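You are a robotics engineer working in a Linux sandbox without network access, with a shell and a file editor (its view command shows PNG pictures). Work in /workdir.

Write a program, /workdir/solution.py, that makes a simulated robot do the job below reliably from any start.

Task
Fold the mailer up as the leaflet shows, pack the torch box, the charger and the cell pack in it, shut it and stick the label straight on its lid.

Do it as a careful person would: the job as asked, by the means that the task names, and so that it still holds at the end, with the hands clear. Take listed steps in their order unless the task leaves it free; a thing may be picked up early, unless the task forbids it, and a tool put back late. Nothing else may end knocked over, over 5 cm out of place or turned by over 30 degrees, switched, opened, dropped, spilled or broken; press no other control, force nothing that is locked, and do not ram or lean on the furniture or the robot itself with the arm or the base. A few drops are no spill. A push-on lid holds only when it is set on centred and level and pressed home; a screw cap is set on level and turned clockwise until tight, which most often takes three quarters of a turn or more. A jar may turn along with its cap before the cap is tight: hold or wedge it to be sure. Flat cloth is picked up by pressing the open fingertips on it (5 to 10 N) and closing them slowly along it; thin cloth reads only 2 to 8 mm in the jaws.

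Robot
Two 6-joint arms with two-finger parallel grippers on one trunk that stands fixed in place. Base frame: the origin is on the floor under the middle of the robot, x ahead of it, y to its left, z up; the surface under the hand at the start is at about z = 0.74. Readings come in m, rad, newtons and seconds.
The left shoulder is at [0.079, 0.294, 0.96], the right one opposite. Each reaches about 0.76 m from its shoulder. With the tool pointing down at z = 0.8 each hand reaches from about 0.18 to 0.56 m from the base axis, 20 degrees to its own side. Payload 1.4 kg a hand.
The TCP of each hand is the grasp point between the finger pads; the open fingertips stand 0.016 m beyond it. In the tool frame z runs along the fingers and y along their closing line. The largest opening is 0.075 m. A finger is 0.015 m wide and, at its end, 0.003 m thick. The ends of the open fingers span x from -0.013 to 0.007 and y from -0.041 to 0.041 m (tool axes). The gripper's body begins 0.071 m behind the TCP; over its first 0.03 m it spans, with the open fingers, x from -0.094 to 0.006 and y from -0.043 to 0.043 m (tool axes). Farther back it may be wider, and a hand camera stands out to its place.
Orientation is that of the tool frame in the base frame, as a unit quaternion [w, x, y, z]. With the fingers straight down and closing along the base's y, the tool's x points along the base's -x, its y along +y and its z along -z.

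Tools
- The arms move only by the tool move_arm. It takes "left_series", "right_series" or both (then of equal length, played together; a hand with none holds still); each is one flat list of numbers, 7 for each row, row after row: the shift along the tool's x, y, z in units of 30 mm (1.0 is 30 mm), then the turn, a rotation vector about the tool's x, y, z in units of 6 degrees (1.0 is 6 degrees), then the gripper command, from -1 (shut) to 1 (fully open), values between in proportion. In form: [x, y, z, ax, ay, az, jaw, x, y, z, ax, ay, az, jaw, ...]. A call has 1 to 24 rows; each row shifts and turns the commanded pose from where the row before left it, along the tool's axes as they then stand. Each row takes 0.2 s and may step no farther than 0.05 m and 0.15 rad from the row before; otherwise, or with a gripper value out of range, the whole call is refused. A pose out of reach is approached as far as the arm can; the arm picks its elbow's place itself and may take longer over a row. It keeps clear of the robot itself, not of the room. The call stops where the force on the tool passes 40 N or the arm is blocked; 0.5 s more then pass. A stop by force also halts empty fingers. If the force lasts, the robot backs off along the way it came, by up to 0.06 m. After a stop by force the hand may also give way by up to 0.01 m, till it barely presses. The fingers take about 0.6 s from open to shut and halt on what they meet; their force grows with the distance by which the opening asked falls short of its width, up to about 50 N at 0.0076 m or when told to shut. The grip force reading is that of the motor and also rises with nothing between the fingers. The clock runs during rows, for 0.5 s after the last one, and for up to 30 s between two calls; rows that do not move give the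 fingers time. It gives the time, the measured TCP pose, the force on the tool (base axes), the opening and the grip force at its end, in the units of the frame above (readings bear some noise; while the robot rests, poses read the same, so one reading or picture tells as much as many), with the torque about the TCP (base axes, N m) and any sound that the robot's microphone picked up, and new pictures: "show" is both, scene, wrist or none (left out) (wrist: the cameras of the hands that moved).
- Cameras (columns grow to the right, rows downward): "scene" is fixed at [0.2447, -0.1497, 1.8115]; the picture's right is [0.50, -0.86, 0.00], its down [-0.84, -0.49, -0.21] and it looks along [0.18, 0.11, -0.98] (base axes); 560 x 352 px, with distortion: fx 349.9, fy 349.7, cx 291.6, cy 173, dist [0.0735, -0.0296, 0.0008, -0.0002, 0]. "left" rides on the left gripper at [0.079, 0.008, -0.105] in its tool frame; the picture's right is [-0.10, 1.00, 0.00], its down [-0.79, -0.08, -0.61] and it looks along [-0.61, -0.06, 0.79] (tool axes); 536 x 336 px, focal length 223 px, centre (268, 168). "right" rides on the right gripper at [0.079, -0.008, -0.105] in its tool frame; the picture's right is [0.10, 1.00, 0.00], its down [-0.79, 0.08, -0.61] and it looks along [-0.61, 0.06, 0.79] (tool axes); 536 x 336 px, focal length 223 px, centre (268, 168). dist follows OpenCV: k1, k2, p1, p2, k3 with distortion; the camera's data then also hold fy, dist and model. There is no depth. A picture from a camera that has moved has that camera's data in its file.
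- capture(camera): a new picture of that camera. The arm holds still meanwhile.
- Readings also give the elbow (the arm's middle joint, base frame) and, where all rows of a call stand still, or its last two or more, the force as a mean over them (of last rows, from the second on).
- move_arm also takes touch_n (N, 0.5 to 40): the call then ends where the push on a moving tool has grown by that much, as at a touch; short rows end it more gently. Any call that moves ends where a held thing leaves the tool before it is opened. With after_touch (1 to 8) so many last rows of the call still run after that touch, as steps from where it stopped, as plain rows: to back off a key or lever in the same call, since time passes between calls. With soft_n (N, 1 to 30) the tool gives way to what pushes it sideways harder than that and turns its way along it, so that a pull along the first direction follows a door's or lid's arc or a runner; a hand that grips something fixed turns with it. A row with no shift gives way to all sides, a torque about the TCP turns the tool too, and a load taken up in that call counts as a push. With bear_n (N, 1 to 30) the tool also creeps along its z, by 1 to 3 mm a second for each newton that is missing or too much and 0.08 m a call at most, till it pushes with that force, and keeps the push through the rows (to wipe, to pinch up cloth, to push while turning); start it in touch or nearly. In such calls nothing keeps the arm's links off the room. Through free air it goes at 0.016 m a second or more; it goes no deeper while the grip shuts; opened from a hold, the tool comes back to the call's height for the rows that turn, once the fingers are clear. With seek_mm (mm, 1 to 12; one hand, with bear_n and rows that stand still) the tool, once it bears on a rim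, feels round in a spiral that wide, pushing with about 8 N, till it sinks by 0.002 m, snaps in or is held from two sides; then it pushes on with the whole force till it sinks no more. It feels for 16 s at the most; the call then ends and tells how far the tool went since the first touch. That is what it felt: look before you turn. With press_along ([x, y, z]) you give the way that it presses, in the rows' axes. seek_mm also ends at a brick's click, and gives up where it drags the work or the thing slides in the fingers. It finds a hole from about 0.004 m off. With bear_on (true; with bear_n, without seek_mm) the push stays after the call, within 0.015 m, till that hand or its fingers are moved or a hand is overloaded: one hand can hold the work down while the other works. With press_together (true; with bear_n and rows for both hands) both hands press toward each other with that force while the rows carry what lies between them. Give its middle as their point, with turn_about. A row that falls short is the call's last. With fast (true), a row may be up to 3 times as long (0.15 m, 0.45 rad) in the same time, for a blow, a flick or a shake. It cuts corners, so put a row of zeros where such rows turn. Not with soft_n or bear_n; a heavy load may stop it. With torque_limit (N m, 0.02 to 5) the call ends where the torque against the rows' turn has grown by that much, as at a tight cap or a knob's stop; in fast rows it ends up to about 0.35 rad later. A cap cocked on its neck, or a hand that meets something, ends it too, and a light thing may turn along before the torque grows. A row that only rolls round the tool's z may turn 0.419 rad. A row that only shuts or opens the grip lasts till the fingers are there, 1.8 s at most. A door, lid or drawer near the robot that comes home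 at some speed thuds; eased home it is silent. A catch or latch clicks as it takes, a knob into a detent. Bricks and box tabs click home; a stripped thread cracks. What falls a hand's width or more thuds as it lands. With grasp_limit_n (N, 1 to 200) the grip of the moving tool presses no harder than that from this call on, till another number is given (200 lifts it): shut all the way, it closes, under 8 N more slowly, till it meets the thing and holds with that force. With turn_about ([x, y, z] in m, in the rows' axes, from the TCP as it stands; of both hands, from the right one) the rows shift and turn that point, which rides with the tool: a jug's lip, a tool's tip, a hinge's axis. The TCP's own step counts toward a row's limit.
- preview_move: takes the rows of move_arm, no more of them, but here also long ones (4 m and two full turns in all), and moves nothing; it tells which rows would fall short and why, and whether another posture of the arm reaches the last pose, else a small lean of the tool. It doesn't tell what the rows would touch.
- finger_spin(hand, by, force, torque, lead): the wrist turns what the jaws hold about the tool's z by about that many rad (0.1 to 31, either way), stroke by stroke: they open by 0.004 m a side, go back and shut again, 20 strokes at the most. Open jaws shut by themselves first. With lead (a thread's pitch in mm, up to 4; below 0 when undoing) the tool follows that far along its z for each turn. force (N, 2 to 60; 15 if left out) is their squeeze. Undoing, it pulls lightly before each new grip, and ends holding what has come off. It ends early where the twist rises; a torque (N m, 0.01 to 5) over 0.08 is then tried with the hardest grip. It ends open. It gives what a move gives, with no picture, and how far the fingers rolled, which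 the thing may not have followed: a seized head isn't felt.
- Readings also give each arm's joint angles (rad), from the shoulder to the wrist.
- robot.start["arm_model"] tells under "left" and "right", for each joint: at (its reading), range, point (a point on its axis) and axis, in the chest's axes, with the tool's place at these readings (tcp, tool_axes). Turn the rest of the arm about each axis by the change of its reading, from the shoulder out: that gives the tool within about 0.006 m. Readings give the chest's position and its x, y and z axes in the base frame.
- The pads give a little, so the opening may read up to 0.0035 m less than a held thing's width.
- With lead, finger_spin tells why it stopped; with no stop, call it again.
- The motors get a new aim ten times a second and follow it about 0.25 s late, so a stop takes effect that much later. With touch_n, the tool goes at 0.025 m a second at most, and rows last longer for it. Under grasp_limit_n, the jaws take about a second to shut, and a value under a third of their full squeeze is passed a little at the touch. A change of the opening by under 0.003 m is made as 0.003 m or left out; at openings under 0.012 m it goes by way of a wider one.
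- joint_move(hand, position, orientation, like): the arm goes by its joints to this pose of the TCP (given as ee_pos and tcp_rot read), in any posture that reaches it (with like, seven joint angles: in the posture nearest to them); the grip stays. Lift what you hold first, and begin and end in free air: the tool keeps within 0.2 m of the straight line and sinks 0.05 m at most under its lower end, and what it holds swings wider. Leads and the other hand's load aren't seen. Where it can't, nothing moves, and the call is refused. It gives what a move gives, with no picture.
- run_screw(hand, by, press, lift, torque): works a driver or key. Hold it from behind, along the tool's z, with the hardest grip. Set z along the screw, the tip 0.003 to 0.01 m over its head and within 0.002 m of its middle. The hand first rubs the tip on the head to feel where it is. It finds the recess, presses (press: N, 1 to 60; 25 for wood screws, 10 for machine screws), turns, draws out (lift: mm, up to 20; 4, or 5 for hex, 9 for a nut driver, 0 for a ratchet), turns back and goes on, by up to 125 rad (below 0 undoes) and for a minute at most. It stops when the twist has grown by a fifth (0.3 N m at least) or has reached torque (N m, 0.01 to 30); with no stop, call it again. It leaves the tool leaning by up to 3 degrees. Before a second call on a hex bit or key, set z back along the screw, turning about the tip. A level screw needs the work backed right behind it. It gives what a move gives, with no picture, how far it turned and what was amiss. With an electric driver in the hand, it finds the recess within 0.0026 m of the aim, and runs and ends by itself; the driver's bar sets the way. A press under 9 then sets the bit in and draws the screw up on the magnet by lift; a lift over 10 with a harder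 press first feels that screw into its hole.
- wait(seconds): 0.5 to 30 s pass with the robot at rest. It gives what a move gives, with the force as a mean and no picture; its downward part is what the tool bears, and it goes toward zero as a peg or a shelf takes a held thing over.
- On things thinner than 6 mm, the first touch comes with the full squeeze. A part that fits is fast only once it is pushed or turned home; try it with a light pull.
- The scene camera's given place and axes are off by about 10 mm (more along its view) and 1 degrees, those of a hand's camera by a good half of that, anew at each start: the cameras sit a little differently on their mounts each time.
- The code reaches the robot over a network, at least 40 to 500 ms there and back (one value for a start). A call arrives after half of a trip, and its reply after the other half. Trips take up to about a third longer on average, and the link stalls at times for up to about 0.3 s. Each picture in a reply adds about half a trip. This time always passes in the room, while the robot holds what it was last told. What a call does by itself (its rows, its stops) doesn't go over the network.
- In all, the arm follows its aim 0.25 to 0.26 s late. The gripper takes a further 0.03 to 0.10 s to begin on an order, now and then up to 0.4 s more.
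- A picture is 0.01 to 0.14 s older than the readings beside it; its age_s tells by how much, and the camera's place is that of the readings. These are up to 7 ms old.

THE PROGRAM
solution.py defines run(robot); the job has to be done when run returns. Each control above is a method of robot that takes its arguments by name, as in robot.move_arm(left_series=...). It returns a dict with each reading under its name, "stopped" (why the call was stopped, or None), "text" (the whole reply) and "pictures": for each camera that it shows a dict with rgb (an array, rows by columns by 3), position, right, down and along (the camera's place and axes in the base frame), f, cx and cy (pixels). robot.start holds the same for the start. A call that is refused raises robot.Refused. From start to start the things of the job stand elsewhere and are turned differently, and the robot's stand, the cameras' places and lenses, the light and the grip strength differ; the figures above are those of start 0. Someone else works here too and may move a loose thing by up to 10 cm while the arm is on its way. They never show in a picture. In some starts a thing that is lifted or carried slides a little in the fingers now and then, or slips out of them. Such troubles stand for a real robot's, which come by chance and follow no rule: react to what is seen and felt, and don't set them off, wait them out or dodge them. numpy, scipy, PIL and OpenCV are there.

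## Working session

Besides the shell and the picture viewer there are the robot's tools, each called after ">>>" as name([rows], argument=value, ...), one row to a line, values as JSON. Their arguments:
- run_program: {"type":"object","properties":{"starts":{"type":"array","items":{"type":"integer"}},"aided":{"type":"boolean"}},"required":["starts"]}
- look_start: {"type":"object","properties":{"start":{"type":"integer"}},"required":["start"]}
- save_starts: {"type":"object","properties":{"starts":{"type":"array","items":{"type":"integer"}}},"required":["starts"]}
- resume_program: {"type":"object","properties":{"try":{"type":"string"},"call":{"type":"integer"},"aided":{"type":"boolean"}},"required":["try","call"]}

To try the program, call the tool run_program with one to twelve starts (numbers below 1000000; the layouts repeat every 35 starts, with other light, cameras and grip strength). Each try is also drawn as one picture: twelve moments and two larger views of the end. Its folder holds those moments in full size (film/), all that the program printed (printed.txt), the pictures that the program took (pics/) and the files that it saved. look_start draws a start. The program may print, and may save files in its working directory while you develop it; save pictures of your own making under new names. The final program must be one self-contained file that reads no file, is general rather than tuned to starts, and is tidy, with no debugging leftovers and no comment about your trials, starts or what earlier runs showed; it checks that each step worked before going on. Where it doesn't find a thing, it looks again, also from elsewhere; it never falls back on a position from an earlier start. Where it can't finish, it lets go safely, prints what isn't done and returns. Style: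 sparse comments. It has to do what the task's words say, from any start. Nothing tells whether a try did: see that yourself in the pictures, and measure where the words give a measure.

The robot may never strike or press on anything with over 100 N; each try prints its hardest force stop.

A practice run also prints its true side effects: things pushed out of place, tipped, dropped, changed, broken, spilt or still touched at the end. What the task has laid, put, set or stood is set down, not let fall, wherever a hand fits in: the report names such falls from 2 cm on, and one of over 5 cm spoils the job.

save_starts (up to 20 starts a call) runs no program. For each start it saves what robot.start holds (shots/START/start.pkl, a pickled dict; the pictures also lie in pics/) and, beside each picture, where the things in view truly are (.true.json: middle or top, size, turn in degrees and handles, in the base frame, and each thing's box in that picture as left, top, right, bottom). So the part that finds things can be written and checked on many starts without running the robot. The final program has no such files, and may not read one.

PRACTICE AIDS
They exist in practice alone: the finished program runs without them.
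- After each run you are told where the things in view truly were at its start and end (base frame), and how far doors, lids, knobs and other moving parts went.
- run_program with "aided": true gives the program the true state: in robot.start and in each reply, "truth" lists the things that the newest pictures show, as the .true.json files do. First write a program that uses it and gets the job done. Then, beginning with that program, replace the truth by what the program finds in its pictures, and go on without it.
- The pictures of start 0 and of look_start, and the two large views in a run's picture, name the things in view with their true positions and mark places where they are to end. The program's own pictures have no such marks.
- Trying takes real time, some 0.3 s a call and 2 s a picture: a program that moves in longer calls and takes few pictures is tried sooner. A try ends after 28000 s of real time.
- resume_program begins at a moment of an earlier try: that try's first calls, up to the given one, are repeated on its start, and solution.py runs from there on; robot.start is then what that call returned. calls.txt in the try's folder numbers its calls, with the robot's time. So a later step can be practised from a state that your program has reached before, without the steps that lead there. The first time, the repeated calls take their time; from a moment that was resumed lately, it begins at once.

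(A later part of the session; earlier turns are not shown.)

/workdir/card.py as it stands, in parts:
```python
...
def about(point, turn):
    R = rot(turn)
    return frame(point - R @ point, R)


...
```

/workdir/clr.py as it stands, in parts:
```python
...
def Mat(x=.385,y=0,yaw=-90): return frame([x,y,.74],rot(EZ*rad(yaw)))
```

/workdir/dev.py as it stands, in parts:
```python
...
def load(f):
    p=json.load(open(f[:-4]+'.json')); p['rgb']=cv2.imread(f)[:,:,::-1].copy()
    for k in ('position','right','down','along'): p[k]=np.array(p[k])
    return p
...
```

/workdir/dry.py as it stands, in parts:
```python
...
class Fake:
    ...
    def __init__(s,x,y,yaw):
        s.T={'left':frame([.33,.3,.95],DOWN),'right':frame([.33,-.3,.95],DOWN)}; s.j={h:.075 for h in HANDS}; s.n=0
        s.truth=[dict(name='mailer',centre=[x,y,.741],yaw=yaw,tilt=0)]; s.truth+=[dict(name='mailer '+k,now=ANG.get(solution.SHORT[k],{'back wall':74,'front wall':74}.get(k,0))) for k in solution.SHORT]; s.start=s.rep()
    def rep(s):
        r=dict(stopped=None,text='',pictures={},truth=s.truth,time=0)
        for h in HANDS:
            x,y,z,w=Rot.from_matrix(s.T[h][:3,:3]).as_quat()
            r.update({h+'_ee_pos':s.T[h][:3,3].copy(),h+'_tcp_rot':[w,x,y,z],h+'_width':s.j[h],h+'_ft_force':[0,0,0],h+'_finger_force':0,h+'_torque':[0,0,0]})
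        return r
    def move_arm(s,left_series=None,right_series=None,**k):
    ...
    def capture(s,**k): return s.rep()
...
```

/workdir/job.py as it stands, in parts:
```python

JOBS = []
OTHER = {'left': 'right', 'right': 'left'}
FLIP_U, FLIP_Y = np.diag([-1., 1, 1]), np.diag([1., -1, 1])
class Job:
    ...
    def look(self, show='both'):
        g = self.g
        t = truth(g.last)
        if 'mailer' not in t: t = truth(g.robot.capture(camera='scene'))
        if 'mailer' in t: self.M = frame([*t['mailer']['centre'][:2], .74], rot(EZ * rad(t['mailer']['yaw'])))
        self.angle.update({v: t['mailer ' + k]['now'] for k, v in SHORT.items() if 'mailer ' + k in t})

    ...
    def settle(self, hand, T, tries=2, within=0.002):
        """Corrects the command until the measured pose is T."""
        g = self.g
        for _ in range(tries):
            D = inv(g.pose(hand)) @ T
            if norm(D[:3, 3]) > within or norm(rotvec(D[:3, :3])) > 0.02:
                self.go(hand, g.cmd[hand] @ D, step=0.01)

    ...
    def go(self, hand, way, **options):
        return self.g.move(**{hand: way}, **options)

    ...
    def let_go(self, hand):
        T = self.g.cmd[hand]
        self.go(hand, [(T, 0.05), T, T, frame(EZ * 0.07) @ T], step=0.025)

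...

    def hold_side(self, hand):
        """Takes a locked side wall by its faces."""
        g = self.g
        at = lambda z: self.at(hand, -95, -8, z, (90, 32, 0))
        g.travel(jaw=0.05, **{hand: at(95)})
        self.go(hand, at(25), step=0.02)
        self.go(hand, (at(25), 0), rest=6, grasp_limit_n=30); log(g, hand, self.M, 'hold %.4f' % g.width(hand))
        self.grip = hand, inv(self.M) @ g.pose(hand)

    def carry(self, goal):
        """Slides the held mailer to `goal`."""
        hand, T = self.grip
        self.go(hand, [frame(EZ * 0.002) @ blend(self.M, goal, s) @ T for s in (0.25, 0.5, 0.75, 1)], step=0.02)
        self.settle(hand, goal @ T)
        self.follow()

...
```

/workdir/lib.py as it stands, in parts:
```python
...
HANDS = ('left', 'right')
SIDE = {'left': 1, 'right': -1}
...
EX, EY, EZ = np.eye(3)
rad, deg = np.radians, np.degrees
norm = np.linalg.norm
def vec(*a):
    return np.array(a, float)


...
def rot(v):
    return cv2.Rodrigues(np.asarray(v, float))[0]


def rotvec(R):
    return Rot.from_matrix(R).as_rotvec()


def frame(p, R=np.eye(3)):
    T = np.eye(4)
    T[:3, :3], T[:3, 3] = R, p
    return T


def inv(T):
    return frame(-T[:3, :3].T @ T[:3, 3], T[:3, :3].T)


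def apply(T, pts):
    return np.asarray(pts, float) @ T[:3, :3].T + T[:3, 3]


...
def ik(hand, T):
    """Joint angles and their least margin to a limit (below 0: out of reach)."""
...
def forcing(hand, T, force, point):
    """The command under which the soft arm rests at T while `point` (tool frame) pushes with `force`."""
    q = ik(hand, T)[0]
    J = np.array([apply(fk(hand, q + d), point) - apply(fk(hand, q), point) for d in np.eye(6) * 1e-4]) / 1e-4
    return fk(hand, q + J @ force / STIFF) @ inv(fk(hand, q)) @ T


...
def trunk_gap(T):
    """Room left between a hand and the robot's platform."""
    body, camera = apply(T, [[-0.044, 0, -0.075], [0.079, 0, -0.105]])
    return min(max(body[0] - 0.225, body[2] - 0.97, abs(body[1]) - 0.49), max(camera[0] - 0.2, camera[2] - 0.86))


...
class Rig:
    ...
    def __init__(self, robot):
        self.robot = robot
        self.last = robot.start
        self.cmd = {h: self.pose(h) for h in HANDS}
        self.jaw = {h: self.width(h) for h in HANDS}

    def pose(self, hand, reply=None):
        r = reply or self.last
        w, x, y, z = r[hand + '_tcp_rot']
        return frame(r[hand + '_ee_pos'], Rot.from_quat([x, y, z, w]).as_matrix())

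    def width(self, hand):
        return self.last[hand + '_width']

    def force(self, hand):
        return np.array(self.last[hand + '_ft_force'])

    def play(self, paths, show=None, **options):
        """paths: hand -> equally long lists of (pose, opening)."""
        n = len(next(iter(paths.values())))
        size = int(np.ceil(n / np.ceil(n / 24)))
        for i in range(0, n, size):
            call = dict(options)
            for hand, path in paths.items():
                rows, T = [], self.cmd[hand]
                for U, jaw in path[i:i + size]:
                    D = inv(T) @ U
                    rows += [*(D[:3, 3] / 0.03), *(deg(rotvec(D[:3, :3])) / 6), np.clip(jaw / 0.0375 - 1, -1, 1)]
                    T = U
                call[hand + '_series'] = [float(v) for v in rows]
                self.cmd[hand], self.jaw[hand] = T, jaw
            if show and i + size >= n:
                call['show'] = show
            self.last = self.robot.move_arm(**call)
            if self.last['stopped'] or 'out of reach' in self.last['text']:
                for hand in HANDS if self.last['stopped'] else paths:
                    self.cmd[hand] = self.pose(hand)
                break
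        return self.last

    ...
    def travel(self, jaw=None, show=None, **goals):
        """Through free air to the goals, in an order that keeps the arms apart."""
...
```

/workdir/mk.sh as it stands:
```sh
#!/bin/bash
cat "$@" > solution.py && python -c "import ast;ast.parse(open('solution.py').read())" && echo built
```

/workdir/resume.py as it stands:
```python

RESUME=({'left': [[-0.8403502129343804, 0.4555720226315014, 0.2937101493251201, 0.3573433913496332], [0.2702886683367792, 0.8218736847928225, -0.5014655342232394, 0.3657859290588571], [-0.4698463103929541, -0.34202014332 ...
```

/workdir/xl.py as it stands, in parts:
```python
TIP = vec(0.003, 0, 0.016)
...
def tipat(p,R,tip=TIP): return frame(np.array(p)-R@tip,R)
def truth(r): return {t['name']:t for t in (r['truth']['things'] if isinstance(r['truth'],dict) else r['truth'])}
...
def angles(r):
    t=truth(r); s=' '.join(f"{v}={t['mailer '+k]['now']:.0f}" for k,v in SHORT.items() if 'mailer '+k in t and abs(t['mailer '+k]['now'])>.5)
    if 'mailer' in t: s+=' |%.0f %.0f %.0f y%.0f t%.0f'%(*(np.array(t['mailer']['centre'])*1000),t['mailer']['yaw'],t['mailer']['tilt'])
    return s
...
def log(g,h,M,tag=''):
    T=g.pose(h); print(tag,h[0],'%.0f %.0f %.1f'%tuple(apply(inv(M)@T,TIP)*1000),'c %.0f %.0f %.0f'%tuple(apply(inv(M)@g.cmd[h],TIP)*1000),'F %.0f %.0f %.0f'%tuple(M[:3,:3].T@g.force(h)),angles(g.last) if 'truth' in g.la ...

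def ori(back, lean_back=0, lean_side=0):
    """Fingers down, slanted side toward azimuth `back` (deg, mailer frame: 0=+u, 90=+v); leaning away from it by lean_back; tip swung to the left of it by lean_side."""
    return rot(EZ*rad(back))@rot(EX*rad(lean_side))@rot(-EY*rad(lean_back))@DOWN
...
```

```bash
cd /workdir && grep -l "blocked" runs/*/printed.txt; grep -h -B1 -A1 "blocked" runs/*/printed.txt | cut -c1-200; grep -h "hardest\|force on the tool\|passed" runs/*/printed.txt | cut -c1-160 | sort | uniq -c | head; cat > t1.py <<'EOF'
from clr import *
def at(M,hand,u,v,z,turn):
    p,R=vec(u,v,z)/1000,ori(*turn)
    if hand=='right': p,R=np.diag([-1.,1,1])@p,np.diag([-1.,1,1])@R@np.diag([1.,-1,1])
    return M@frame(p-R@TIP,R)
def show(tag,h,T,F,pt):
    C=forcing(h,T,-EZ*F,pt); print(tag,F,'dq',(ik(h,C)[0]-ik(h,T)[0]).round(3),'d',(norm(C[:3,3]-T[:3,3])*1000).round(),'rot',norm(rotvec(C[:3,:3].T@T[:3,:3])).round(2))
show('069 ok',"right",at(Mat(.443,.16,-89),'right',-95,-15,66,(0,-6,22)),24,TIP)
show('069 bl',"right",at(Mat(.443,.16,-89),'right',-95,-15,66,(0,-6,22)),30,TIP)
show('065 ok',"left",at(Mat(.472,.01,-97),'left',-95,35,14,(90,52,0)),30,vec(.003,0,-.071))
show('062 bl',"right",at(Mat(.40,.03,-90),'right',-40,15,3,(90,22,-35)),20,TIP)
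show('064 ok',"right",at(Mat(.40,.03,-90),'right',-40,15,3,(90,18,-25)),20,TIP)
show('039 ok',"right",at(Mat(.40,.03,-90),'right',-50,-42,3,(0,-7,42)),20,TIP)
EOF
python t1.py
```

```text
runs/018_start1/printed.txt
runs/040_start1/printed.txt
runs/043_start1/printed.txt
runs/062_start1/printed.txt
runs/069_start1/printed.txt
[0.     0.9272 0.3746]
 l -63 -20 87.0 c -63 -20 87 F -0 -2 -1 stopped in row 2 (left hand): the arm was blocked (arm near   |405 37 742 y-88 t0
 r 60 11 97.7 c 60 11 98 F -0 -0 -0 stopped in row 2 (left hand): the arm was blocked (arm near   |405 37 742 y-88 t0
push l -63 -20 87.0 c -63 -20 87 F 0 -0 0   |405 37 742 y-88 t0 left hand out of reach, approached as far as the arm can: row 1 (row 1: the arm would meet the other arm; short by 0.006 m and 0.052 rad
--
eased r 17 107 162.3 c 19 105 158 F -3 2 -0 B=56 lid=9 tuck=-6 eRB=-1 wL=14 |405 7 752 y-94 t10
   ! stopped in row 12 (right hand): the arm was blocked (hand on something outside); the commanded pose is now the measured one
pin r 29 30 19.3 c 29 30 19 F -0 0 -0 F=1 B=56 lid=9 eRF=1 eRB=-1 |419 13 741 y-100 t0
--
down l -45 -49 46.1 c -50 -64 35 F -2 -1 2 Lo=1 F=78 B=56 eRF=1 eLB=10 wL=14 |401 -1 748 y-89 t5
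   ! stopped in row 11 (right hand): the arm was blocked; the commanded pose is now the measured one
pin r 33 24 19.3 c 33 24 19 F -1 0 0 Lo=1 Ro=1 F=84 B=56 lid=8 eRF=1 eRB=1 |399 -2 743 y-89 t1
--
L off l -58 -98 92.6 c -60 -100 90 F 2 2 0 Lo=1 F=42 B=56 eRF=1 eLB=10 wL=14 |419 -1 741 y-90 t0
   ! stopped in row 11 (right hand): the arm was blocked (hand on something outside); the commanded pose is now the measured one
pin r -2 40 20.2 c -2 40 20 F 0 -0 0 F=41 B=56 lid=8 eRF=1 eLB=10 eRB=1 |423 4 741 y-90 t0
--
top 24 r 94 -19 61.0 c 113 -76 -36 F 1 0 23 Lt=76 Ri=109 Rt=70 Ro=90 F=87 B=87 lid=8 eRF=90 wL=12 wR=-1 |443 160 742 y-89 t0
   ! stopped in row 6 (right hand): the arm was blocked (hand on something outside); the commanded pose is now the measured one
top 30 r 98 -14 71.3 c 98 -14 71 F 0 -0 0 Lt=76 Ri=109 Rt=70 Ro=90 F=87 B=87 lid=8 eRF=90 wL=12 wR=-1 |443 160 741 y-89 t0
      1            l tip [-242.3   -1.5    7.3] cmd [-242.3   -1.5    7.3] F [ 0.9  0.5 -0.6] stopped in row 2 (left hand): the force on the tool changed by as much as 
      1            l tip [-242.6   -0.8    6.6] cmd [-242.6   -0.8    6.6] F [ 0.1 -0.2 -0.3] stopped in row 2 (left hand): the force on the tool changed by as much as 
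      1            l tip [-243.7   -0.1    6. ] cmd [-243.7   -0.1    6. ] F [ 0.3 -0.9  0.4] stopped in row 2 (left hand): the force on the tool changed by as much as 
      1            l tip [-246.6    1.4    7.6] cmd [-246.6    1.4    7.6] F [-0.1 -1.7 -0.1] stopped in row 2 (left hand): the force on the tool changed by as much as 
      1            l tip [-247.7   -0.5    3.3] cmd [-247.7   -0.5    3.3] F [ 3.1 -1.7  0. ] stopped in row 3 (left hand): the force on the tool changed by as much as 
      1    ! left hand : row 4 (row 4: joint 4 at its end (1 is at the shoulder); short by 0.009 m and 0.017 rad) / stopped in row 4 (left hand): the force on the tool 
      1    ! left hand : row 9 (row 9: the arm can't take that pose from this posture; short by 0.008 m and 0.035 rad) / stopped in row 9 (left hand): the force on the 
      1    ! stopped in row 1 (right hand): the force on the tool passed its limit at 40 N (the readings are from after the stop); the commanded pose is now the measure
      1    ! stopped in row 10 (left hand): the force on the tool passed its limit at 47 N (the readings are from after the stop); the commanded pose is now the measure
      1    ! stopped in row 13 (left hand): the force on the tool passed its limit at 45 N (the readings are from after the stop); the commanded pose is now the measure
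069 ok 24 dq [ 0.     0.147  0.074 -0.008  0.219  0.042] d 117.0 rot 0.3
069 bl 30 dq [ 0.     0.184  0.093 -0.01   0.274  0.053] d 145.0 rot 0.38
065 ok 30 dq [-0.     0.155  0.091  0.299 -0.032 -0.   ] d 182.0 rot 0.55
062 bl 20 dq [ 0.     0.108  0.065  0.237 -0.129 -0.054] d 132.0 rot 0.42
064 ok 20 dq [ 0.     0.109  0.065  0.174 -0.108 -0.04 ] d 117.0 rot 0.36
039 ok 20 dq [-0.     0.091  0.043  0.024  0.262  0.063] d 86.0 rot 0.29
```

```bash
cd /workdir; python - <<'EOF'
import json
t=json.load(open('shots/0/pics/000_scene.true.json')) if __import__('os').path.exists('shots/0/pics/000_scene.true.json') else None
import glob
print(glob.glob('shots/0/*')+glob.glob('shots/0/pics/*'))
f=[x for x in glob.glob('shots/0/**/*scene*true.json',recursive=True)][0]
t=json.load(open(f))
th=t['things'] if isinstance(t,dict) else t
if isinstance(t,dict): print({k:v for k,v in t.items() if k!='things'})
for x in th:
    if x['name'] in('mailer','label','cell pack','mailer inside','mailer left wall top') or 'goal' in x['name']: print(x)
print([x['name'] for x in th])
EOF
python crop.py 2>&1 | tail -1; cat crop.py
```

```text
['shots/0/start.pkl', 'shots/0/pics', 'shots/0/pics/000_scene.png', 'shots/0/pics/000_left.json', 'shots/0/pics/000_left.png', 'shots/0/pics/000_scene.json', 'shots/0/pics/000_scene.true.json', 'shots/0/pics/000_right.true.json', 'shots/0/pics/000_right.png', 'shots/0/pics/000_left.true.json', 'shots/0/pics/000_right.json']
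{'time_s': 0.0}
{'name': 'mailer', 'centre': [0.419, 0.027, 0.741], 'size': [0.196, 0.123, 0.003], 'yaw': -66.0, 'tilt': 0, 'foot_top_z': [0.74, 0.743], 'box': [238, 154, 299, 199]}
{'name': 'mailer inside', 'top': [0.423, 0.028, 0.743], 'size': [0.152, 0.096], 'yaw': -66.0}
{'name': 'cell pack', 'centre': [0.34, -0.338, 0.752], 'size': [0.036, 0.052, 0.024], 'yaw': -29.0, 'tilt': 0, 'foot_top_z': [0.74, 0.764], 'box': [355, 252, 377, 275]}
{'name': 'label', 'centre': [0.506, -0.351, 0.815], 'size': [0.095, 0.095, 0.0], 'yaw': -66.0, 'tilt': 0, 'foot_top_z': [0.814, 0.816], 'box': [385, 195, 421, 233]}
{'name': 'mailer left wall top', 'centre': [0.353, 0.178, 0.741], 'moves': 'turns', 'axis': [0.92, 0.4, 0.0], 'pivot': [0.354, 0.175, 0.741], 'now': 0.0, 'shut_open': [90.0, 0.0], 'box': [216, 153, 225, 190]}
['mailer', 'torch box', 'mailer inside', 'charger', 'cell pack', 'label', 'mailer left inner wall', 'mailer left wall top', 'mailer left outer wall', 'mailer right front ear', 'mailer left front ear', 'mailer left back ear', 'mailer front wall', 'mailer right outer wall', 'mailer right wall top', 'mailer right inner wall']
IndexError: list index out of range
import sys,cv2,numpy as np
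# usage: crop.py out scale cols x0 y0 x1 y1 files...  (coords in the 180deg-turned wrist picture)
out,s,c=sys.argv[1],float(sys.argv[2]),int(sys.argv[3]); x0,y0,x1,y1=map(int,sys.argv[4:8]); ims=[]
for f in sys.argv[8:]:
    im=cv2.imread(f)
    if f.endswith(('left.png','right.png')): im=im[::-1,::-1]
    im=cv2.resize(im[y0:y1,x0:x1],None,fx=s,fy=s,interpolation=cv2.INTER_CUBIC); cv2.putText(im,f.split('/')[-1][:-4],(3,14),0,.5,(0,0,255),1); ims.append(im)
while len(ims)%c: ims.append(ims[0]*0)
cv2.imwrite(out,np.vstack([np.hstack(ims[i:i+c]) for i in range(0,len(ims),c)]))
```

```bash
cd /workdir && python - <<'EOF'
s=open('lib.py').read()
s=s.replace("""        self.jaw = {h: self.width(h) for h in HANDS}

    def pose""","""        self.jaw = {h: self.width(h) for h in HANDS}
        self.clicks = 0

    def note(self, reply):
        self.last = reply
        self.clicks += sum(line.count('click') for line in reply['text'].splitlines() if 'heard' in line)
        return reply

    def wait(self, seconds):
        return self.note(self.robot.wait(seconds=seconds))

    def pose""")
s=s.replace("self.last = self.robot.move_arm(**call)","self.note(self.robot.move_arm(**call))")
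open('lib.py','w').write(s)
s=open('job.py').read()
s=s.replace("""    def hold_side(self, hand):""","""    def lock(self, hand):
        \"\"\"Pinches the rolled wall and presses its tabs home with the palm.\"\"\"
        g = self.g
        at = lambda v, z, lean, force=0: forcing(hand, self.at(hand, -95, v, z, (90, lean, 0)), -EZ * force, PALM)
        clicks = g.clicks
        self.go(hand, (at(30, 22, 50), 0), step=0.006, rest=4, grasp_limit_n=10, show='wrist'); log(g, hand, self.M, 'lean %.4f' % g.width(hand))
        for _ in range(4):
            if g.width(hand) < 0.0105:
                break
            self.go(hand, (at(30, 22, 50), 0), rest=6, grasp_limit_n=25, show='wrist'); log(g, hand, self.M, 'pinch %.4f' % g.width(hand))
        for force in (8, 18, 26, 30, 33, 36):
            self.go(hand, (at(30, 14, 50, force), 0), step=0.01, rest=5, grasp_limit_n=10, show='wrist'); log(g, hand, self.M, 'palm %d' % force)
            if g.clicks > clicks + 1 or g.last['stopped']:
                break
        T = at(30, 20, 50)
        self.go(hand, [T, (T, 0.04), T, frame(EZ * 0.07) @ T], step=0.02, show='both'); log(g, hand, self.M, 'off')
        return g.clicks > clicks

    def hold_side(self, hand):""")
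s=s.replace("JOBS = []","JOBS = []\nPALM = vec(0.003, 0, -0.071)")
open('job.py','w').write(s)
EOF
cat > m2.py <<'EOF'

def run(robot):
    j=Job(robot); g=j.g; L,R=HANDS
    j.look()
    j.lock(R)
EOF
python res.py 066_start1 179 && ./mk.sh lib.py card.py xl.py job.py m2.py resume.py; python dry.py .443 .160 -89
```

```text
460.9 460.9
built
calls 8
```

>>> resume_program(try="066_start1", call=179, aided=true)

```text
start 1: the program ran to its end; ended at 478 s after 5 calls; force stops 0; side effects: sp mailer left side is still touched; sp mailer left inner is still touched; picture: runs/070_start1/film.png
truly, at the start (base frame, m): mailer middle [0.411, 0.055, 0.741], turned -83.0 degrees; torch box middle [0.312, 0.351, 0.753], turned 141.0 degrees; mailer inside top [0.415, 0.055, 0.743], turned -83.0 degrees; charger middle [0.607, 0.314, 0.751], turned 164.0 degrees; cell pack middle [0.317, -0.252, 0.752], turned -79.0 degrees; label middle [0.479, -0.366, 0.815], turned -77.0 degrees; mailer right front ear middle [0.334, -0.078, 0.741], turned to -0.0 degrees (shut 90.0, open 0.0); mailer right wall top middle [0.43, -0.109, 0.741], turned to 0.0 degrees (shut 90.0, open 0.0); mailer right inner wall middle [0.434, -0.143, 0.741], turned to 0.0 degrees (shut 90.0, open 0.0); mailer right outer wall middle [0.426, -0.075, 0.741], turned to 0.0 degrees (shut 90.0, open 0.0); mailer left front ear middle [0.306, 0.166, 0.741], turned to -0.0 degrees (shut 90.0, open 0.0); mailer front wall middle [0.319, 0.044, 0.741], turned to 0.0 degrees (shut 90.0, open 0.0); mailer left outer wall middle [0.396, 0.184, 0.741], turned to 0.0 degrees (shut 90.0, open 0.0); mailer left wall top middle [0.392, 0.218, 0.741], turned to 0.0 degrees (shut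 90.0, open 0.0); mailer left inner wall middle [0.388, 0.252, 0.741], turned to 0.0 degrees (shut 90.0, open 0.0); mailer right back ear middle [0.517, -0.056, 0.741], turned to 0.0 degrees (shut 90.0, open 0.0)
truly, at the end (base frame, m): mailer middle [0.449, 0.161, 0.743], turned -88.0 degrees; torch box middle [0.312, 0.351, 0.753], turned 141.0 degrees; charger middle [0.607, 0.314, 0.751], turned 164.0 degrees; cell pack middle [0.316, -0.254, 0.752], turned -82.0 degrees; label middle [0.482, -0.361, 0.815], turned -80.0 degrees; mailer left outer wall middle [0.447, 0.259, 0.775], turned to 89.8 degrees (shut 90.0, open 0.0); mailer left inner wall middle [0.447, 0.253, 0.777], turned to 103.2 degrees (shut 90.0, open 0.0); mailer left front ear middle [0.413, 0.255, 0.775], turned to 89.6 degrees (shut 90.0, open 0.0); mailer right wall top middle [0.454, 0.065, 0.806], turned to 81.0 degrees (shut 90.0, open 0.0); mailer left wall top middle [0.448, 0.256, 0.807], turned to 77.0 degrees (shut 90.0, open 0.0); mailer left back ear middle [0.482, 0.257, 0.774], turned to 89.6 degrees (shut 90.0, open 0.0); mailer right outer wall middle [0.453, 0.062, 0.774], turned to 89.6 degrees (shut 90.0, open 0.0); mailer right inner wall middle [0.453, 0.069, 0.776], turned to 98.3 degrees (shut 90.0, open 0.0); mailer right lid wing middle [0.512, 0.052, 0.865], turned to -1.4 degrees (shut 90.0, open 0.0); mailer right front ear middle [0.418, 0.065, 0.774], turned to 89.5 degrees (shut 90.0, open 0.0); mailer front wall middle [0.388, 0.159, 0.776], turned to 88.7 degrees (shut 90.0, open 0.0)
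truly, parts that move: mailer right front ear turns from 90 (shut) to 0 (open) degrees: -0 at the start, -0 to 90 on the way, 89.5 at the end; mailer right wall top turns from 90 (shut) to 0 (open) degrees: 0 at the start, 0 to 85.5 on the way, 81 at the end; mailer right inner wall turns from 90 (shut) to 0 (open) degrees: 0 at the start, 0 to 108.8 on the way, 98.3 at the end; mailer right outer wall turns from 90 (shut) to 0 (open) degrees: 0 at the start, 0 to 90.4 on the way, 89.6 at the end; mailer left front ear turns from 90 (shut) to 0 (open) degrees: -0 at the start, -0 to 89.6 on the way, 89.6 at the end; mailer front wall turns from 90 (shut) to 0 (open) degrees: 0 at the start, 0 to 88.7 on the way, 88.7 at the end; mailer left outer wall turns from 90 (shut) to 0 (open) degrees: 0 at the start, 0 to 89.8 on the way, 89.8 at the end; mailer left wall top turns from 90 (shut) to 0 (open) degrees: 0 at the start, 0 to 77.1 on the way, 77 at the end
lean 0.0180 r 78 20 29.9 c 95 30 22 F -0 -4 5 Li=103 Lt=77 Lo=90 Ri=96 Rt=75 Ro=90 F=87 B=88 eLF=90 eRF=90 wL=12 |460 163 744 y-84 t1
pinch 0.0092 r 81 21 29.9 c 95 30 22 F 2 -4 5 Li=103 Lt=77 Lo=90 Ri=109 Rt=71 Ro=90 F=87 B=87 eLF=90 eRF=90 wL=12 |461 164 744 y-84 t1
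palm 8 r 80 21 24.0 c 118 6 -26 F -0 -5 11 Li=103 Lt=77 Lo=90 Ri=102 Rt=78 Ro=90 F=87 B=87 eLF=90 eRF=90 wL=12 |461 164 743 y-84 t1
   ! heard: click, click
palm 18 r 80 18 18.7 c 150 -28 -70 F 2 -6 20 Li=103 Lt=77 Lo=90 Ri=100 Rt=81 Ro=90 F=87 B=88 eLF=90 eRF=90 wL=12 |461 164 744 y-84 t1
off r 94 29 84.1 c 95 30 90 F 0 -0 -1 Li=103 Lt=77 Lo=90 Ri=98 Rt=81 Ro=90 F=89 eLF=90 eRF=90 eLB=90 wR=-1 |450 161 743 y-88 t1
```

```bash
cd /workdir; cat stats.py; cat > t2.py <<'EOF'
from clr import *
import json,glob
def things(n):
    out={}
    for f in glob.glob(f'shots/{n}/pics/*true.json'):
        for t in json.load(open(f))['things']: out[t['name']]=t
    return out
if __name__=='__main__':
  for n in range(35):
    T=things(n); s='%2d M %.2f %5.2f %4.0f |'%(n,*T['mailer']['centre'][:2],T['mailer']['yaw'])
    for k,h in (('torch box','left'),('charger','left'),('cell pack','right')):
        if k not in T: s+=' %-26s|'%'?'; continue
        t=T[k]; best=(-9,)
        for az in (t['yaw']+90,t['yaw']-90):
            for lean in (28,35,42):
                P=tipat(vec(*t['centre'][:2],.745),ori(az,lean,0)); U=frame(EZ*.08)@P
                m=min(ik(h,P)[1],ik(h,U)[1],5*trunk_gap(P)); best=max(best,(m,lean))
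        s+=' %.2f %5.2f %4.0f m%5.2f%s|'%(*t['centre'][:2],(t['yaw']+180)%180-90,best[0],'*' if best[0]<.05 else ' ')
    t=T.get('label'); s+=' %.2f %.2f %.0f'%(*t['centre'][:2],t['yaw']) if t else ''
    print(s)
EOF
python t2.py
```

```text
import json,pickle,numpy as np
for i in range(35):
    T={}
    for c in ('scene','left','right'):
        for t in json.load(open(f'shots/{i}/pics/000_{c}.true.json'))['things']: T[t['name']]=t
    d=pickle.load(open(f'shots/{i}/start.pkl','rb'))
    s=f'{i:2d} '
    for n in ('mailer','torch box','charger','cell pack','label'):
        t=T.get(n)
        s+= f"| {t['centre'][0]:.3f} {t['centre'][1]:6.3f} {t['centre'][2]:.3f} {t['yaw']:5.0f}" if t else '| none'+' '*20
    print(s, T['mailer']['size'],T['mailer inside']['size'])
    if i in (0,1,2,3): print([ (n,T[n]['size']) for n in ('torch box','charger','cell pack','label') if n in T])
allT={}
for i in range(35):
    for c in ('scene','left','right'):
        for t in json.load(open(f'shots/{i}/pics/000_{c}.true.json'))['things']: allT.setdefault(t['name'],[]).append((i,t))
for k,v in allT.items(): print(k,len(v),set(tuple(t.get('size',[])) for _,t in v))
for i in range(35):
    d=pickle.load(open(f'shots/{i}/start.pkl','rb'))
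    print(i,d['left_ee_pos'],d['right_ee_pos'],d['pictures']['scene']['position'],d['pictures']['scene']['f'],d['pictures']['left']['f'],d['pictures']['right']['f'],d['chest position'])
 0 M 0.42  0.03  -66 | 0.42  0.41  -45 m 0.65 | 0.43  0.30   88 m 0.40 | 0.34 -0.34   61 m 0.40 | 0.51 -0.35 -66
 1 M 0.41  0.06  -83 | 0.31  0.35   51 m 0.17 | 0.61  0.31   74 m 0.04*| 0.32 -0.25   11 m-0.02*| 0.48 -0.37 -77
 2 M 0.34  0.16 -119 | 0.29  0.42  -58 m 0.23 | 0.58  0.30  -65 m 0.29 | 0.31 -0.20   -4 m-0.06*| 0.46 -0.19 -117
 3 M 0.36  0.15  -92 | 0.52  0.39  -23 m 0.96 | 0.26  0.38   87 m 0.19 | 0.29 -0.14   -9 m-0.15*| 0.49 -0.21 -67
 4 M 0.50  0.15  121 | 0.30  0.30   80 m 0.38 | 0.58  0.39   38 m 0.72 | 0.28 -0.14  -56 m 0.30 | 0.51 -0.23 -78
 5 M 0.38  0.11  -73 | 0.34  0.41   60 m 0.40 | 0.34  0.53    4 m 0.11 | 0.27 -0.13  -27 m-0.13*| 0.54 -0.22 -92
 6 M 0.44 -0.07   82 | 0.39  0.30    2 m 0.32 | 0.54  0.24   82 m 0.18 | 0.43 -0.41   87 m 0.63 | 0.53 -0.38 -57
 7 M 0.45  0.09 -103 | 0.59  0.38  -46 m 0.35 | 0.38  0.36   70 m 0.68 | 0.41 -0.44   78 m 0.54 | 0.65 -0.37 -94
 8 M 0.31  0.09  -89 | 0.36  0.39  -46 m 0.37 | 0.47  0.29  -52 m 0.97 | 0.41 -0.12   25 m 0.47 | 0.32 -0.39 -84
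 9 M 0.34  0.06  -92 | 0.37  0.48   -6 m 0.23 | 0.27  0.32   62 m 0.05*| 0.32 -0.25  -85 m 0.41 | 0.48 -0.17 -111
10 M 0.28  0.10  -91 | 0.40  0.49  -78 m 0.71 | 0.52  0.38   50 m 0.94 | 0.27 -0.32   29 m-0.22*| 0.54 -0.27 -62
11 M 0.43  0.04   -9 | 0.51  0.42   59 m 0.93 | 0.26  0.22   -9 m-0.22*| 0.26 -0.20   16 m-0.22*| 0.38 -0.28 -53
12 M 0.39 -0.01 -125 | 0.36  0.21   15 m 0.21 | 0.48  0.34  -68 m 0.66 | 0.34 -0.35  -64 m 0.44 | 0.57 -0.43 -69
13 M 0.37 -0.05 -113 | 0.59  0.09  -43 m 0.48 | 0.48  0.30   24 m 0.84 | 0.38 -0.29  -82 m 0.47 | 0.62 -0.34 -105
14 M 0.44  0.13 -116 | 0.40  0.39   36 m 0.51 | 0.54  0.43    9 m 1.00 | 0.34 -0.34   84 m 0.35 | 0.47 -0.31 -77
15 M 0.26 -0.08  -82 | 0.55  0.18   87 m 0.21 | 0.26  0.30   79 m 0.19 | 0.23 -0.40  -30 m-0.22*| 0.45 -0.32 -117
16 M 0.43 -0.06  -93 | 0.32  0.27  -14 m 0.02*| 0.56  0.19  -66 m 0.50 | 0.30 -0.30   29 m-0.02*| 0.51 -0.32 -92
17 M 0.38  0.01 -106 | 0.35  0.31  -56 m 0.42 | 0.65  0.30  -51 m 0.13 | 0.31 -0.44   68 m 0.44 | 0.47 -0.36 -88
18 M 0.44  0.07  -90 | 0.43  0.40   72 m 0.94 | 0.60  0.34  -28 m 0.59 | 0.36 -0.26  -27 m 0.27 | 0.65 -0.27 -91
19 M 0.36  0.04 -102 | 0.52  0.38  -80 m 0.31 | 0.56  0.25   49 m 0.56 | 0.37 -0.35   71 m 0.53 | 0.60 -0.28 -64
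20 M 0.41  0.07 -109 | 0.44  0.39   37 m 0.70 | 0.57  0.34  -51 m 0.49 | 0.39 -0.29   80 m 0.57 | 0.63 -0.29 -75
21 M 0.47 -0.13  -32 | 0.41  0.17   60 m 0.54 | 0.53  0.28  -27 m 1.01 | 0.38 -0.33    7 m 0.27 | 0.56 -0.39 -63
22 M 0.44  0.15  -86 | 0.31  0.40  -81 m 0.44 | 0.41  0.53   11 m 0.42 | 0.35 -0.10    6 m 0.14 | 0.59 -0.22 -88
23 M 0.40  0.00  -78 | 0.37  0.32  -28 m 0.28 | 0.66  0.22  -70 m-0.12*| 0.41 -0.39   42 m 0.59 | 0.56 -0.30 -121
24 M 0.37 -0.03  -81 | 0.56  0.34  -30 m 0.80 | 0.35  0.30   63 m 0.45 | 0.39 -0.45   -6 m 0.34 | 0.54 -0.42 -82
25 M 0.41 -0.08 -115 | 0.32  0.24  -68 m 0.36 | 0.52  0.25   56 m 0.68 | 0.35 -0.36   80 m 0.36 | 0.46 -0.41 -101
26 M 0.38  0.13  -98 | 0.48  0.44  -56 m 0.56 | 0.56  0.30   43 m 0.73 | 0.51 -0.46   17 m 0.88 | 0.48 -0.30 -98
27 M 0.47  0.10  -80 | 0.67  0.36   16 m 0.28 | 0.38  0.40  -61 m 0.58 | 0.49 -0.27  -87 m 0.39 | 0.63 -0.16 -73
28 M 0.34  0.15  -66 | 0.29  0.41  -34 m-0.04*| 0.47  0.43   57 m 0.97 | 0.37 -0.28  -73 m 0.58 | 0.48 -0.22 -73
29 M 0.45  0.01   -1 | 0.38  0.45   59 m 0.56 | 0.52  0.38  -76 m 0.29 | 0.27 -0.17   -9 m-0.22*| 0.44 -0.25 -90
30 M 0.41  0.15  -97 | 0.33  0.42   11 m 0.05*| 0.57  0.35    5 m 0.89 | 0.34 -0.21   14 m 0.08 | 0.59 -0.10 -101
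31 M 0.27  0.12  -83 | 0.32  0.47  -50 m 0.21 | 0.40  0.43   61 m 0.71 | 0.23 -0.17   11 m-0.22*| 0.36 -0.22 -53
32 M 0.53  0.17  121 | 0.39  0.47   18 m 0.38 | 0.50  0.55   10 m 0.81 | 0.41 -0.22   86 m 0.68 | 0.56 -0.18 -56
33 M 0.47  0.08   48 | 0.38  0.40  -72 m 0.37 | 0.51  0.38   37 m 0.98 | 0.46 -0.19   79 m 0.85 | 0.62 -0.22 -68
34 M 0.40  0.09  -77 | 0.48  0.35   85 m 0.60 | 0.34  0.41   44 m 0.24 | 0.34 -0.14   67 m 0.46 | 0.52 -0.20 -118
```

```bash
cd /workdir && cat >> job.py <<'EOF'

    def item(self, name):
        t = truth(self.g.last)
        for c in ('scene', 'left', 'right'):
            if name not in t: t = truth(self.g.robot.capture(camera=c))
        return frame([*t[name]['centre'][:2], .74], rot(EZ * rad(t[name]['yaw'])))

    def grasp_for(self, hand, P, leans):
        """The best way to take an item at P across its width: margin, and the tool's frame on the item."""
        options = []
        for back in (90, -90):
            for lean in leans:
                R = ori(back, lean, 0)
                G = frame(vec(0, 0, 0.005) - R @ TIP + R[:, 0] * [1, 1, 0] * 0.004, R)
                room = min(min(ik(hand, T)[1], 5 * trunk_gap(T)) for T in (P @ G, frame(EZ * 0.08) @ P @ G))
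                options.append((min(room, 0.3) - 1e-3 * leans.index(lean), G))
        return max(options, key=lambda o: o[0])

    def pick(self, hand, name, P, G):
        g, width = self.g, SIZE[name][0]
        jaw = width + 0.028
        g.travel(jaw=jaw, **{hand: frame(EZ * 0.08) @ P @ G})
        self.go(hand, frame(EZ * 0.03) @ P @ G, step=0.02)
        self.settle(hand, frame(EZ * 0.03) @ P @ G, tries=1)
        self.go(hand, frame(-EZ * 0.04) @ g.cmd[hand], step=0.007, rest=1)
        table = apply(g.pose(hand), TIP)[2]
        self.go(hand, frame(EZ * 0.013) @ g.cmd[hand], step=0.007)
        self.go(hand, (g.cmd[hand], 0), rest=6, grasp_limit_n=12)
        print(name, 'table %.4f' % table, 'tip', apply(inv(P) @ g.pose(hand), TIP), 'w %.4f' % g.width(hand))
        held = inv(frame([*P[:2, 3], table], P[:3, :3])) @ g.pose(hand)
        self.go(hand, frame(EZ * 0.1) @ g.cmd[hand], step=0.02, show='both')
        return held

    def put(self, hand, name, P, held, height=0.1):
        g = self.g
        T = P @ held
        g.travel(**{hand: frame(EZ * height) @ T})
        self.settle(hand, frame(EZ * height) @ T, tries=1)
        self.go(hand, frame(EZ * (0.015 - height)) @ g.cmd[hand], step=0.015)
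        self.go(hand, frame(-EZ * 0.026) @ g.cmd[hand], step=0.006, rest=1)
        print('put', apply(inv(P) @ g.pose(hand), TIP), apply(held, TIP), g.force(hand))
        self.go(hand, (frame(EZ * 0.008) @ g.cmd[hand], SIZE[name][0] + 0.012), rest=3)
        self.go(hand, frame(EZ * height) @ g.cmd[hand], step=0.02, show='both')

    def pack(self, hand, name, u):
        g = self.g
        P = self.item(name)
        room, G = self.grasp_for(hand, P, (32, 28, 38))
        if room < 0.03:
            room, G = self.grasp_for(hand, P, (10, 0, 20, -10))
            held = self.pick(hand, name, P, G)
            P = frame([0.36, 0.3 * SIDE[hand], 0.74], rot(EZ * rad(-90 + 70 * SIDE[hand])))
            P = max((P, P @ frame(0 * EZ, rot(EZ * np.pi))), key=lambda Q: ik(hand, Q @ held)[1])
            self.put(hand, name, P, held, 0.06)
            P = self.item(name)
            room, G = self.grasp_for(hand, P, (32, 28, 38))
        held = self.pick(hand, name, P, G)
        flip = rot(EZ * np.pi * (G[1, 0] > 0))
        P = self.M @ frame([u / 1000, 0.002, 0.003], flip)
        g.travel(**{hand: self.M @ frame([-0.17 * SIDE[hand], -0.02, 0.11], flip) @ held})
        self.put(hand, name, P, held, 0.085)
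        g.travel(**{hand: self.M @ frame([-0.22 * SIDE[hand], -0.02, 0.11], flip) @ held})
        print(name, 'at', apply(inv(self.M), self.item(name)[:3, 3]), angles(g.last))
EOF
sed -i "s/^PALM = .*/&\nSIZE = {'torch box': (0.04, 0.072, 0.026), 'charger': (0.032, 0.08, 0.022), 'cell pack': (0.036, 0.052, 0.024)}/" job.py
cat > m2.py <<'EOF'

def run(robot):
    j=Job(robot); g=j.g; L,R=HANDS
    j.look(); j.angle.update(F=87,B=87,Lo=90,Lt=90,Li=90,Ro=90,Rt=90,Ri=90,eLF=90,eLB=90,eRF=90,eRB=90,lid=8)
    g.travel(right=j.at(R,-330,-80,170,(60,30,-20)))
    j.grip=L,inv(j.M)@g.pose(L)
    j.carry(frame([.425,.03,.74],rot(-EZ*np.pi/2))); j.let_go(L); g.last=robot.capture(camera='scene'); j.look(); print(angles(g.last))
    g.travel(left=j.at(L,-220,-20,130,(90,32,0)))
    j.pack(L,'torch box',-52); j.pack(L,'charger',0); j.pack(R,'cell pack',52)
EOF
python - <<'EOF'
s=open('/workdir/dry.py').read()
s=s.replace("s.start=s.rep()\n","s.truth+=[dict(name=n,centre=c,yaw=w) for n,c,w in (('torch box',[.312,.351,.753],141),('charger',[.607,.314,.751],164),('cell pack',[.316,-.254,.752],-82),('label',[.482,-.361,.815],-80))]; s.start=s.rep()\n",1)
open('/workdir/dry.py','w').write(s)
EOF
python res.py 070_start1 184 && ./mk.sh lib.py card.py xl.py job.py m2.py resume.py; CARD=1 ANG="dict(F=87,B=87,Lo=90,Lt=90,Li=90,Ro=90,Rt=90,Ri=90,eLF=90,eLB=90,eRF=90,eRB=90,lid=8)" python dry.py .425 .03 -90
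```

```text
477.2 477.2
built
calls 66!! call 1 ['travel:239'] {'card': 'rbody/tuck=-27 rbody/lid=-3 rbody/wR=4'} {}
!! call 14 ['pack:732', 'put:710'] {'card': 'lwrist/tuck=3'} {}
!! call 15 ['pack:732', 'put:711'] {'card': 'lwrist/tuck=3'} {}
!! call 17 ['pack:732', 'put:714'] {'card': 'lwrist/tuck=3'} {}
!! call 18 ['pack:733', 'travel:239'] {'card': 'lbody/tuck=2'} {}
!! call 19 ['pack:722', 'pick:693', 'travel:239'] {'left': -0.06} {'left': [-0.11, 1.36, 0.24, 1.51, 0.17, 1.74]}
!! call 20 ['pack:722', 'pick:694'] {'left': -0.005} {'left': [-0.11, 1.36, 0.3, 1.45, 0.17, 1.74]}
!! call 21 ['pack:722', 'pick:696'] {'left': 0.036} {'left': [-0.11, 1.32, 0.54, 1.25, 0.17, 1.74]}
!! call 22 ['pack:722', 'pick:698'] {'left': 0.046} {'left': [-0.11, 1.34, 0.59, 1.19, 0.17, 1.74]}
!! call 23 ['pack:722', 'pick:699'] {'left': 0.046} {'left': [-0.11, 1.34, 0.59, 1.19, 0.17, 1.74]}
!! call 24 ['pack:722', 'pick:702'] {'left': -0.06} {'left': [-0.11, 1.35, 0.24, 1.52, 0.17, 1.74]}
!! call 25 ['pack:725', 'put:708', 'travel:239'] {'left': -0.06} {'left': [-0.1, 1.31, 0.24, 1.57, 0.16, 1.63]}
!! call 30 ['pack:728', 'pick:693', 'travel:239'] {'left': 0.026} {'left': [-0.12, 1.22, 0.5, 1.29, 0.65, -1.36]}
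!! call 31 ['pack:728', 'pick:694'] {'left': 0.047} {'left': [-0.12, 1.21, 0.59, 1.21, 0.65, -1.36]}
!! call 35 ['pack:728', 'pick:702'] {'left': -0.06} {'left': [-0.12, 1.31, 0.24, 1.47, 0.65, -1.36]}
!! call 36 ['pack:731', 'travel:239'] {'left': 0.012, 'card': 'lcam/tuck=4'} {'left': [-0.13, 1.21, 0.42, 1.36, 0.63, -1.3]}
!! call 55 ['pack:728', 'pick:694'] {'trunk': -0.01} {}
!! call 56 ['pack:728', 'pick:696'] {'trunk': -0.01} {}
!! call 57 ['pack:728', 'pick:698'] {'trunk': -0.01} {}
!! call 58 ['pack:728', 'pick:699'] {'trunk': -0.01} {}
!! call 59 ['pack:728', 'pick:702'] {'trunk': -0.01} {}
!! call 66 ['pack:733', 'travel:239'] {'card': 'rbody/tuck=2'} {}
```

```bash
cd /workdir && python - <<'EOF'
s=open('job.py').read()
s=s.replace("""            for lean in leans:
                R = ori(back, lean, 0)
""","""            for lean, side in [(a, b) for a in leans for b in sides]:
                R = ori(back, lean, side)
""").replace("def grasp_for(self, hand, P, leans):","def grasp_for(self, hand, P, leans, sides=(0,)):")
s=s.replace("- 1e-3 * leans.index(lean), G","- 1e-3 * leans.index(lean) - 0.01 * abs(side), G")
s=s.replace("if room < 0.03:","if room < 0.1:").replace("(10, 0, 20, -10))","(10, 0, 20, -10, 30), (0, 6, -6, 12, -12))")
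s=s.replace("self.go(hand, frame(EZ * 0.1) @ g.cmd[hand], step=0.02, show='both')","self.go(hand, frame(EZ * 0.07) @ g.cmd[hand], step=0.02, show='both')")
s=s.replace("""        held = inv(frame([*P[:2, 3], table], P[:3, :3])) @ g.pose(hand)
""","""        held = inv(frame([*P[:2, 3], table], P[:3, :3])) @ g.pose(hand)
        held = about(apply(held, TIP), -EY * np.arcsin(held[2, 1]) * -np.sign(held[0, 1])) @ held
""")
s=s.replace("""        g.travel(**{hand: self.M @ frame([-0.17 * SIDE[hand], -0.02, 0.11], flip) @ held})
        self.put(hand, name, P, held, 0.085)
        g.travel(**{hand: self.M @ frame([-0.22 * SIDE[hand], -0.02, 0.11], flip) @ held})""","""        g.travel(**{hand: self.M @ frame([-0.2 * SIDE[hand], -0.015, 0.09], flip) @ held})
        self.go(hand, frame(EZ * 0.085) @ P @ frame(flip @ vec(0, -0.012, 0)) @ held)
        self.put(hand, name, P, held, 0.08)
        self.go(hand, [frame(EZ * 0.08) @ P @ frame(flip @ vec(0, -0.015, 0)) @ held, self.M @ frame([-0.24 * SIDE[hand], -0.015, 0.09], flip) @ held])""")
s=s.replace("(32, 28, 38)","(35, 30, 40)")
open('job.py','w').write(s)
EOF
python - <<'EOF'
import sys; sys.path.insert(0,'/workdir')
from clr import *
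for back in (90,-90):
    held=frame([0,0,.02],ori(back,20,12))
    h2=about(apply(held, TIP), -EY * np.arcsin(held[2, 1]) * -np.sign(held[0, 1])) @ held
    print(held[:3,1],h2[:3,1])
EOF
./mk.sh lib.py card.py xl.py job.py m2.py resume.py; CARD=1 ANG="dict(F=87,B=87,Lo=90,Lt=90,Li=90,Ro=90,Rt=90,Ri=90,eLF=90,eLB=90,eRF=90,eRB=90,lid=8)" python dry.py .425 .03 -90
```

```text
[-0.9781  0.      0.2079] [-1.  0. -0.]
[0.9781 0.     0.2079] [ 1.  0. -0.]
built
calls 69!! call 1 ['travel:239'] {'card': 'rbody/tuck=-27 rbody/lid=-3 rbody/wR=4'} {}
!! call 26 ['pack:726', 'put:709', 'travel:239'] {'card': 'lcam/wL=-8'} {}
!! call 31 ['pack:729', 'pick:693', 'travel:239'] {'left': 0.035, 'card': 'lcam/wL=-6'} {'left': [-0.13, 1.21, 0.54, 1.26, 0.69, -1.37]}
!! call 32 ['pack:729', 'pick:694'] {'left': 0.055} {'left': [-0.13, 1.2, 0.62, 1.19, 0.69, -1.37]}
!! call 36 ['pack:729', 'pick:703'] {'left': 0.044} {'left': [-0.13, 1.21, 0.58, 1.23, 0.69, -1.37]}
!! call 37 ['pack:732', 'travel:239'] {'card': 'lcam/wL=-12'} {}
!! call 57 ['pack:729', 'pick:694'] {'trunk': -0.013} {}
!! call 58 ['pack:729', 'pick:696'] {'trunk': -0.013} {}
!! call 59 ['pack:729', 'pick:698'] {'trunk': -0.013} {}
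!! call 60 ['pack:729', 'pick:699'] {'trunk': -0.013} {}
!! call 61 ['pack:729', 'pick:703'] {'trunk': -0.013} {}
```

```bash
cd /workdir && python - <<'EOF'
s=open('job.py').read()
s=s.replace("P = frame([0.36, 0.3 * SIDE[hand], 0.74], rot(EZ * rad(-90 + 70 * SIDE[hand])))","P = frame([0.39, 0.31 if hand == 'left' else -0.2, 0.74], rot(EZ * rad(-90 + 10 * SIDE[hand])))")
open('job.py','w').write(s)
EOF
./mk.sh lib.py card.py xl.py job.py m2.py resume.py; CARD=1 ANG="dict(F=87,B=87,Lo=90,Lt=90,Li=90,Ro=90,Rt=90,Ri=90,eLF=90,eLB=90,eRF=90,eRB=90,lid=8)" python dry.py .425 .03 -90
```

```text
built
calls 69!! call 1 ['travel:239'] {'card': 'rbody/tuck=-27 rbody/lid=-3 rbody/wR=4'} {}
!! call 26 ['pack:726', 'put:709', 'travel:239'] {'card': 'lcam/wL=4'} {}
!! call 31 ['pack:729', 'pick:693', 'travel:239'] {'left': 0.035, 'card': 'lcam/wL=0'} {'left': [-0.13, 1.21, 0.54, 1.26, 0.69, -1.37]}
!! call 32 ['pack:729', 'pick:694'] {'left': 0.055} {'left': [-0.13, 1.2, 0.62, 1.19, 0.69, -1.37]}
!! call 36 ['pack:729', 'pick:703'] {'left': 0.044} {'left': [-0.13, 1.21, 0.58, 1.23, 0.69, -1.37]}
!! call 37 ['pack:732', 'travel:239'] {'card': 'lcam/wL=-12'} {}
!! call 57 ['pack:729', 'pick:694'] {'trunk': -0.013} {}
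!! call 58 ['pack:729', 'pick:696'] {'trunk': -0.013} {}
!! call 59 ['pack:729', 'pick:698'] {'trunk': -0.013} {}
!! call 60 ['pack:729', 'pick:699'] {'trunk': -0.013} {}
!! call 61 ['pack:729', 'pick:703'] {'trunk': -0.013} {}
```

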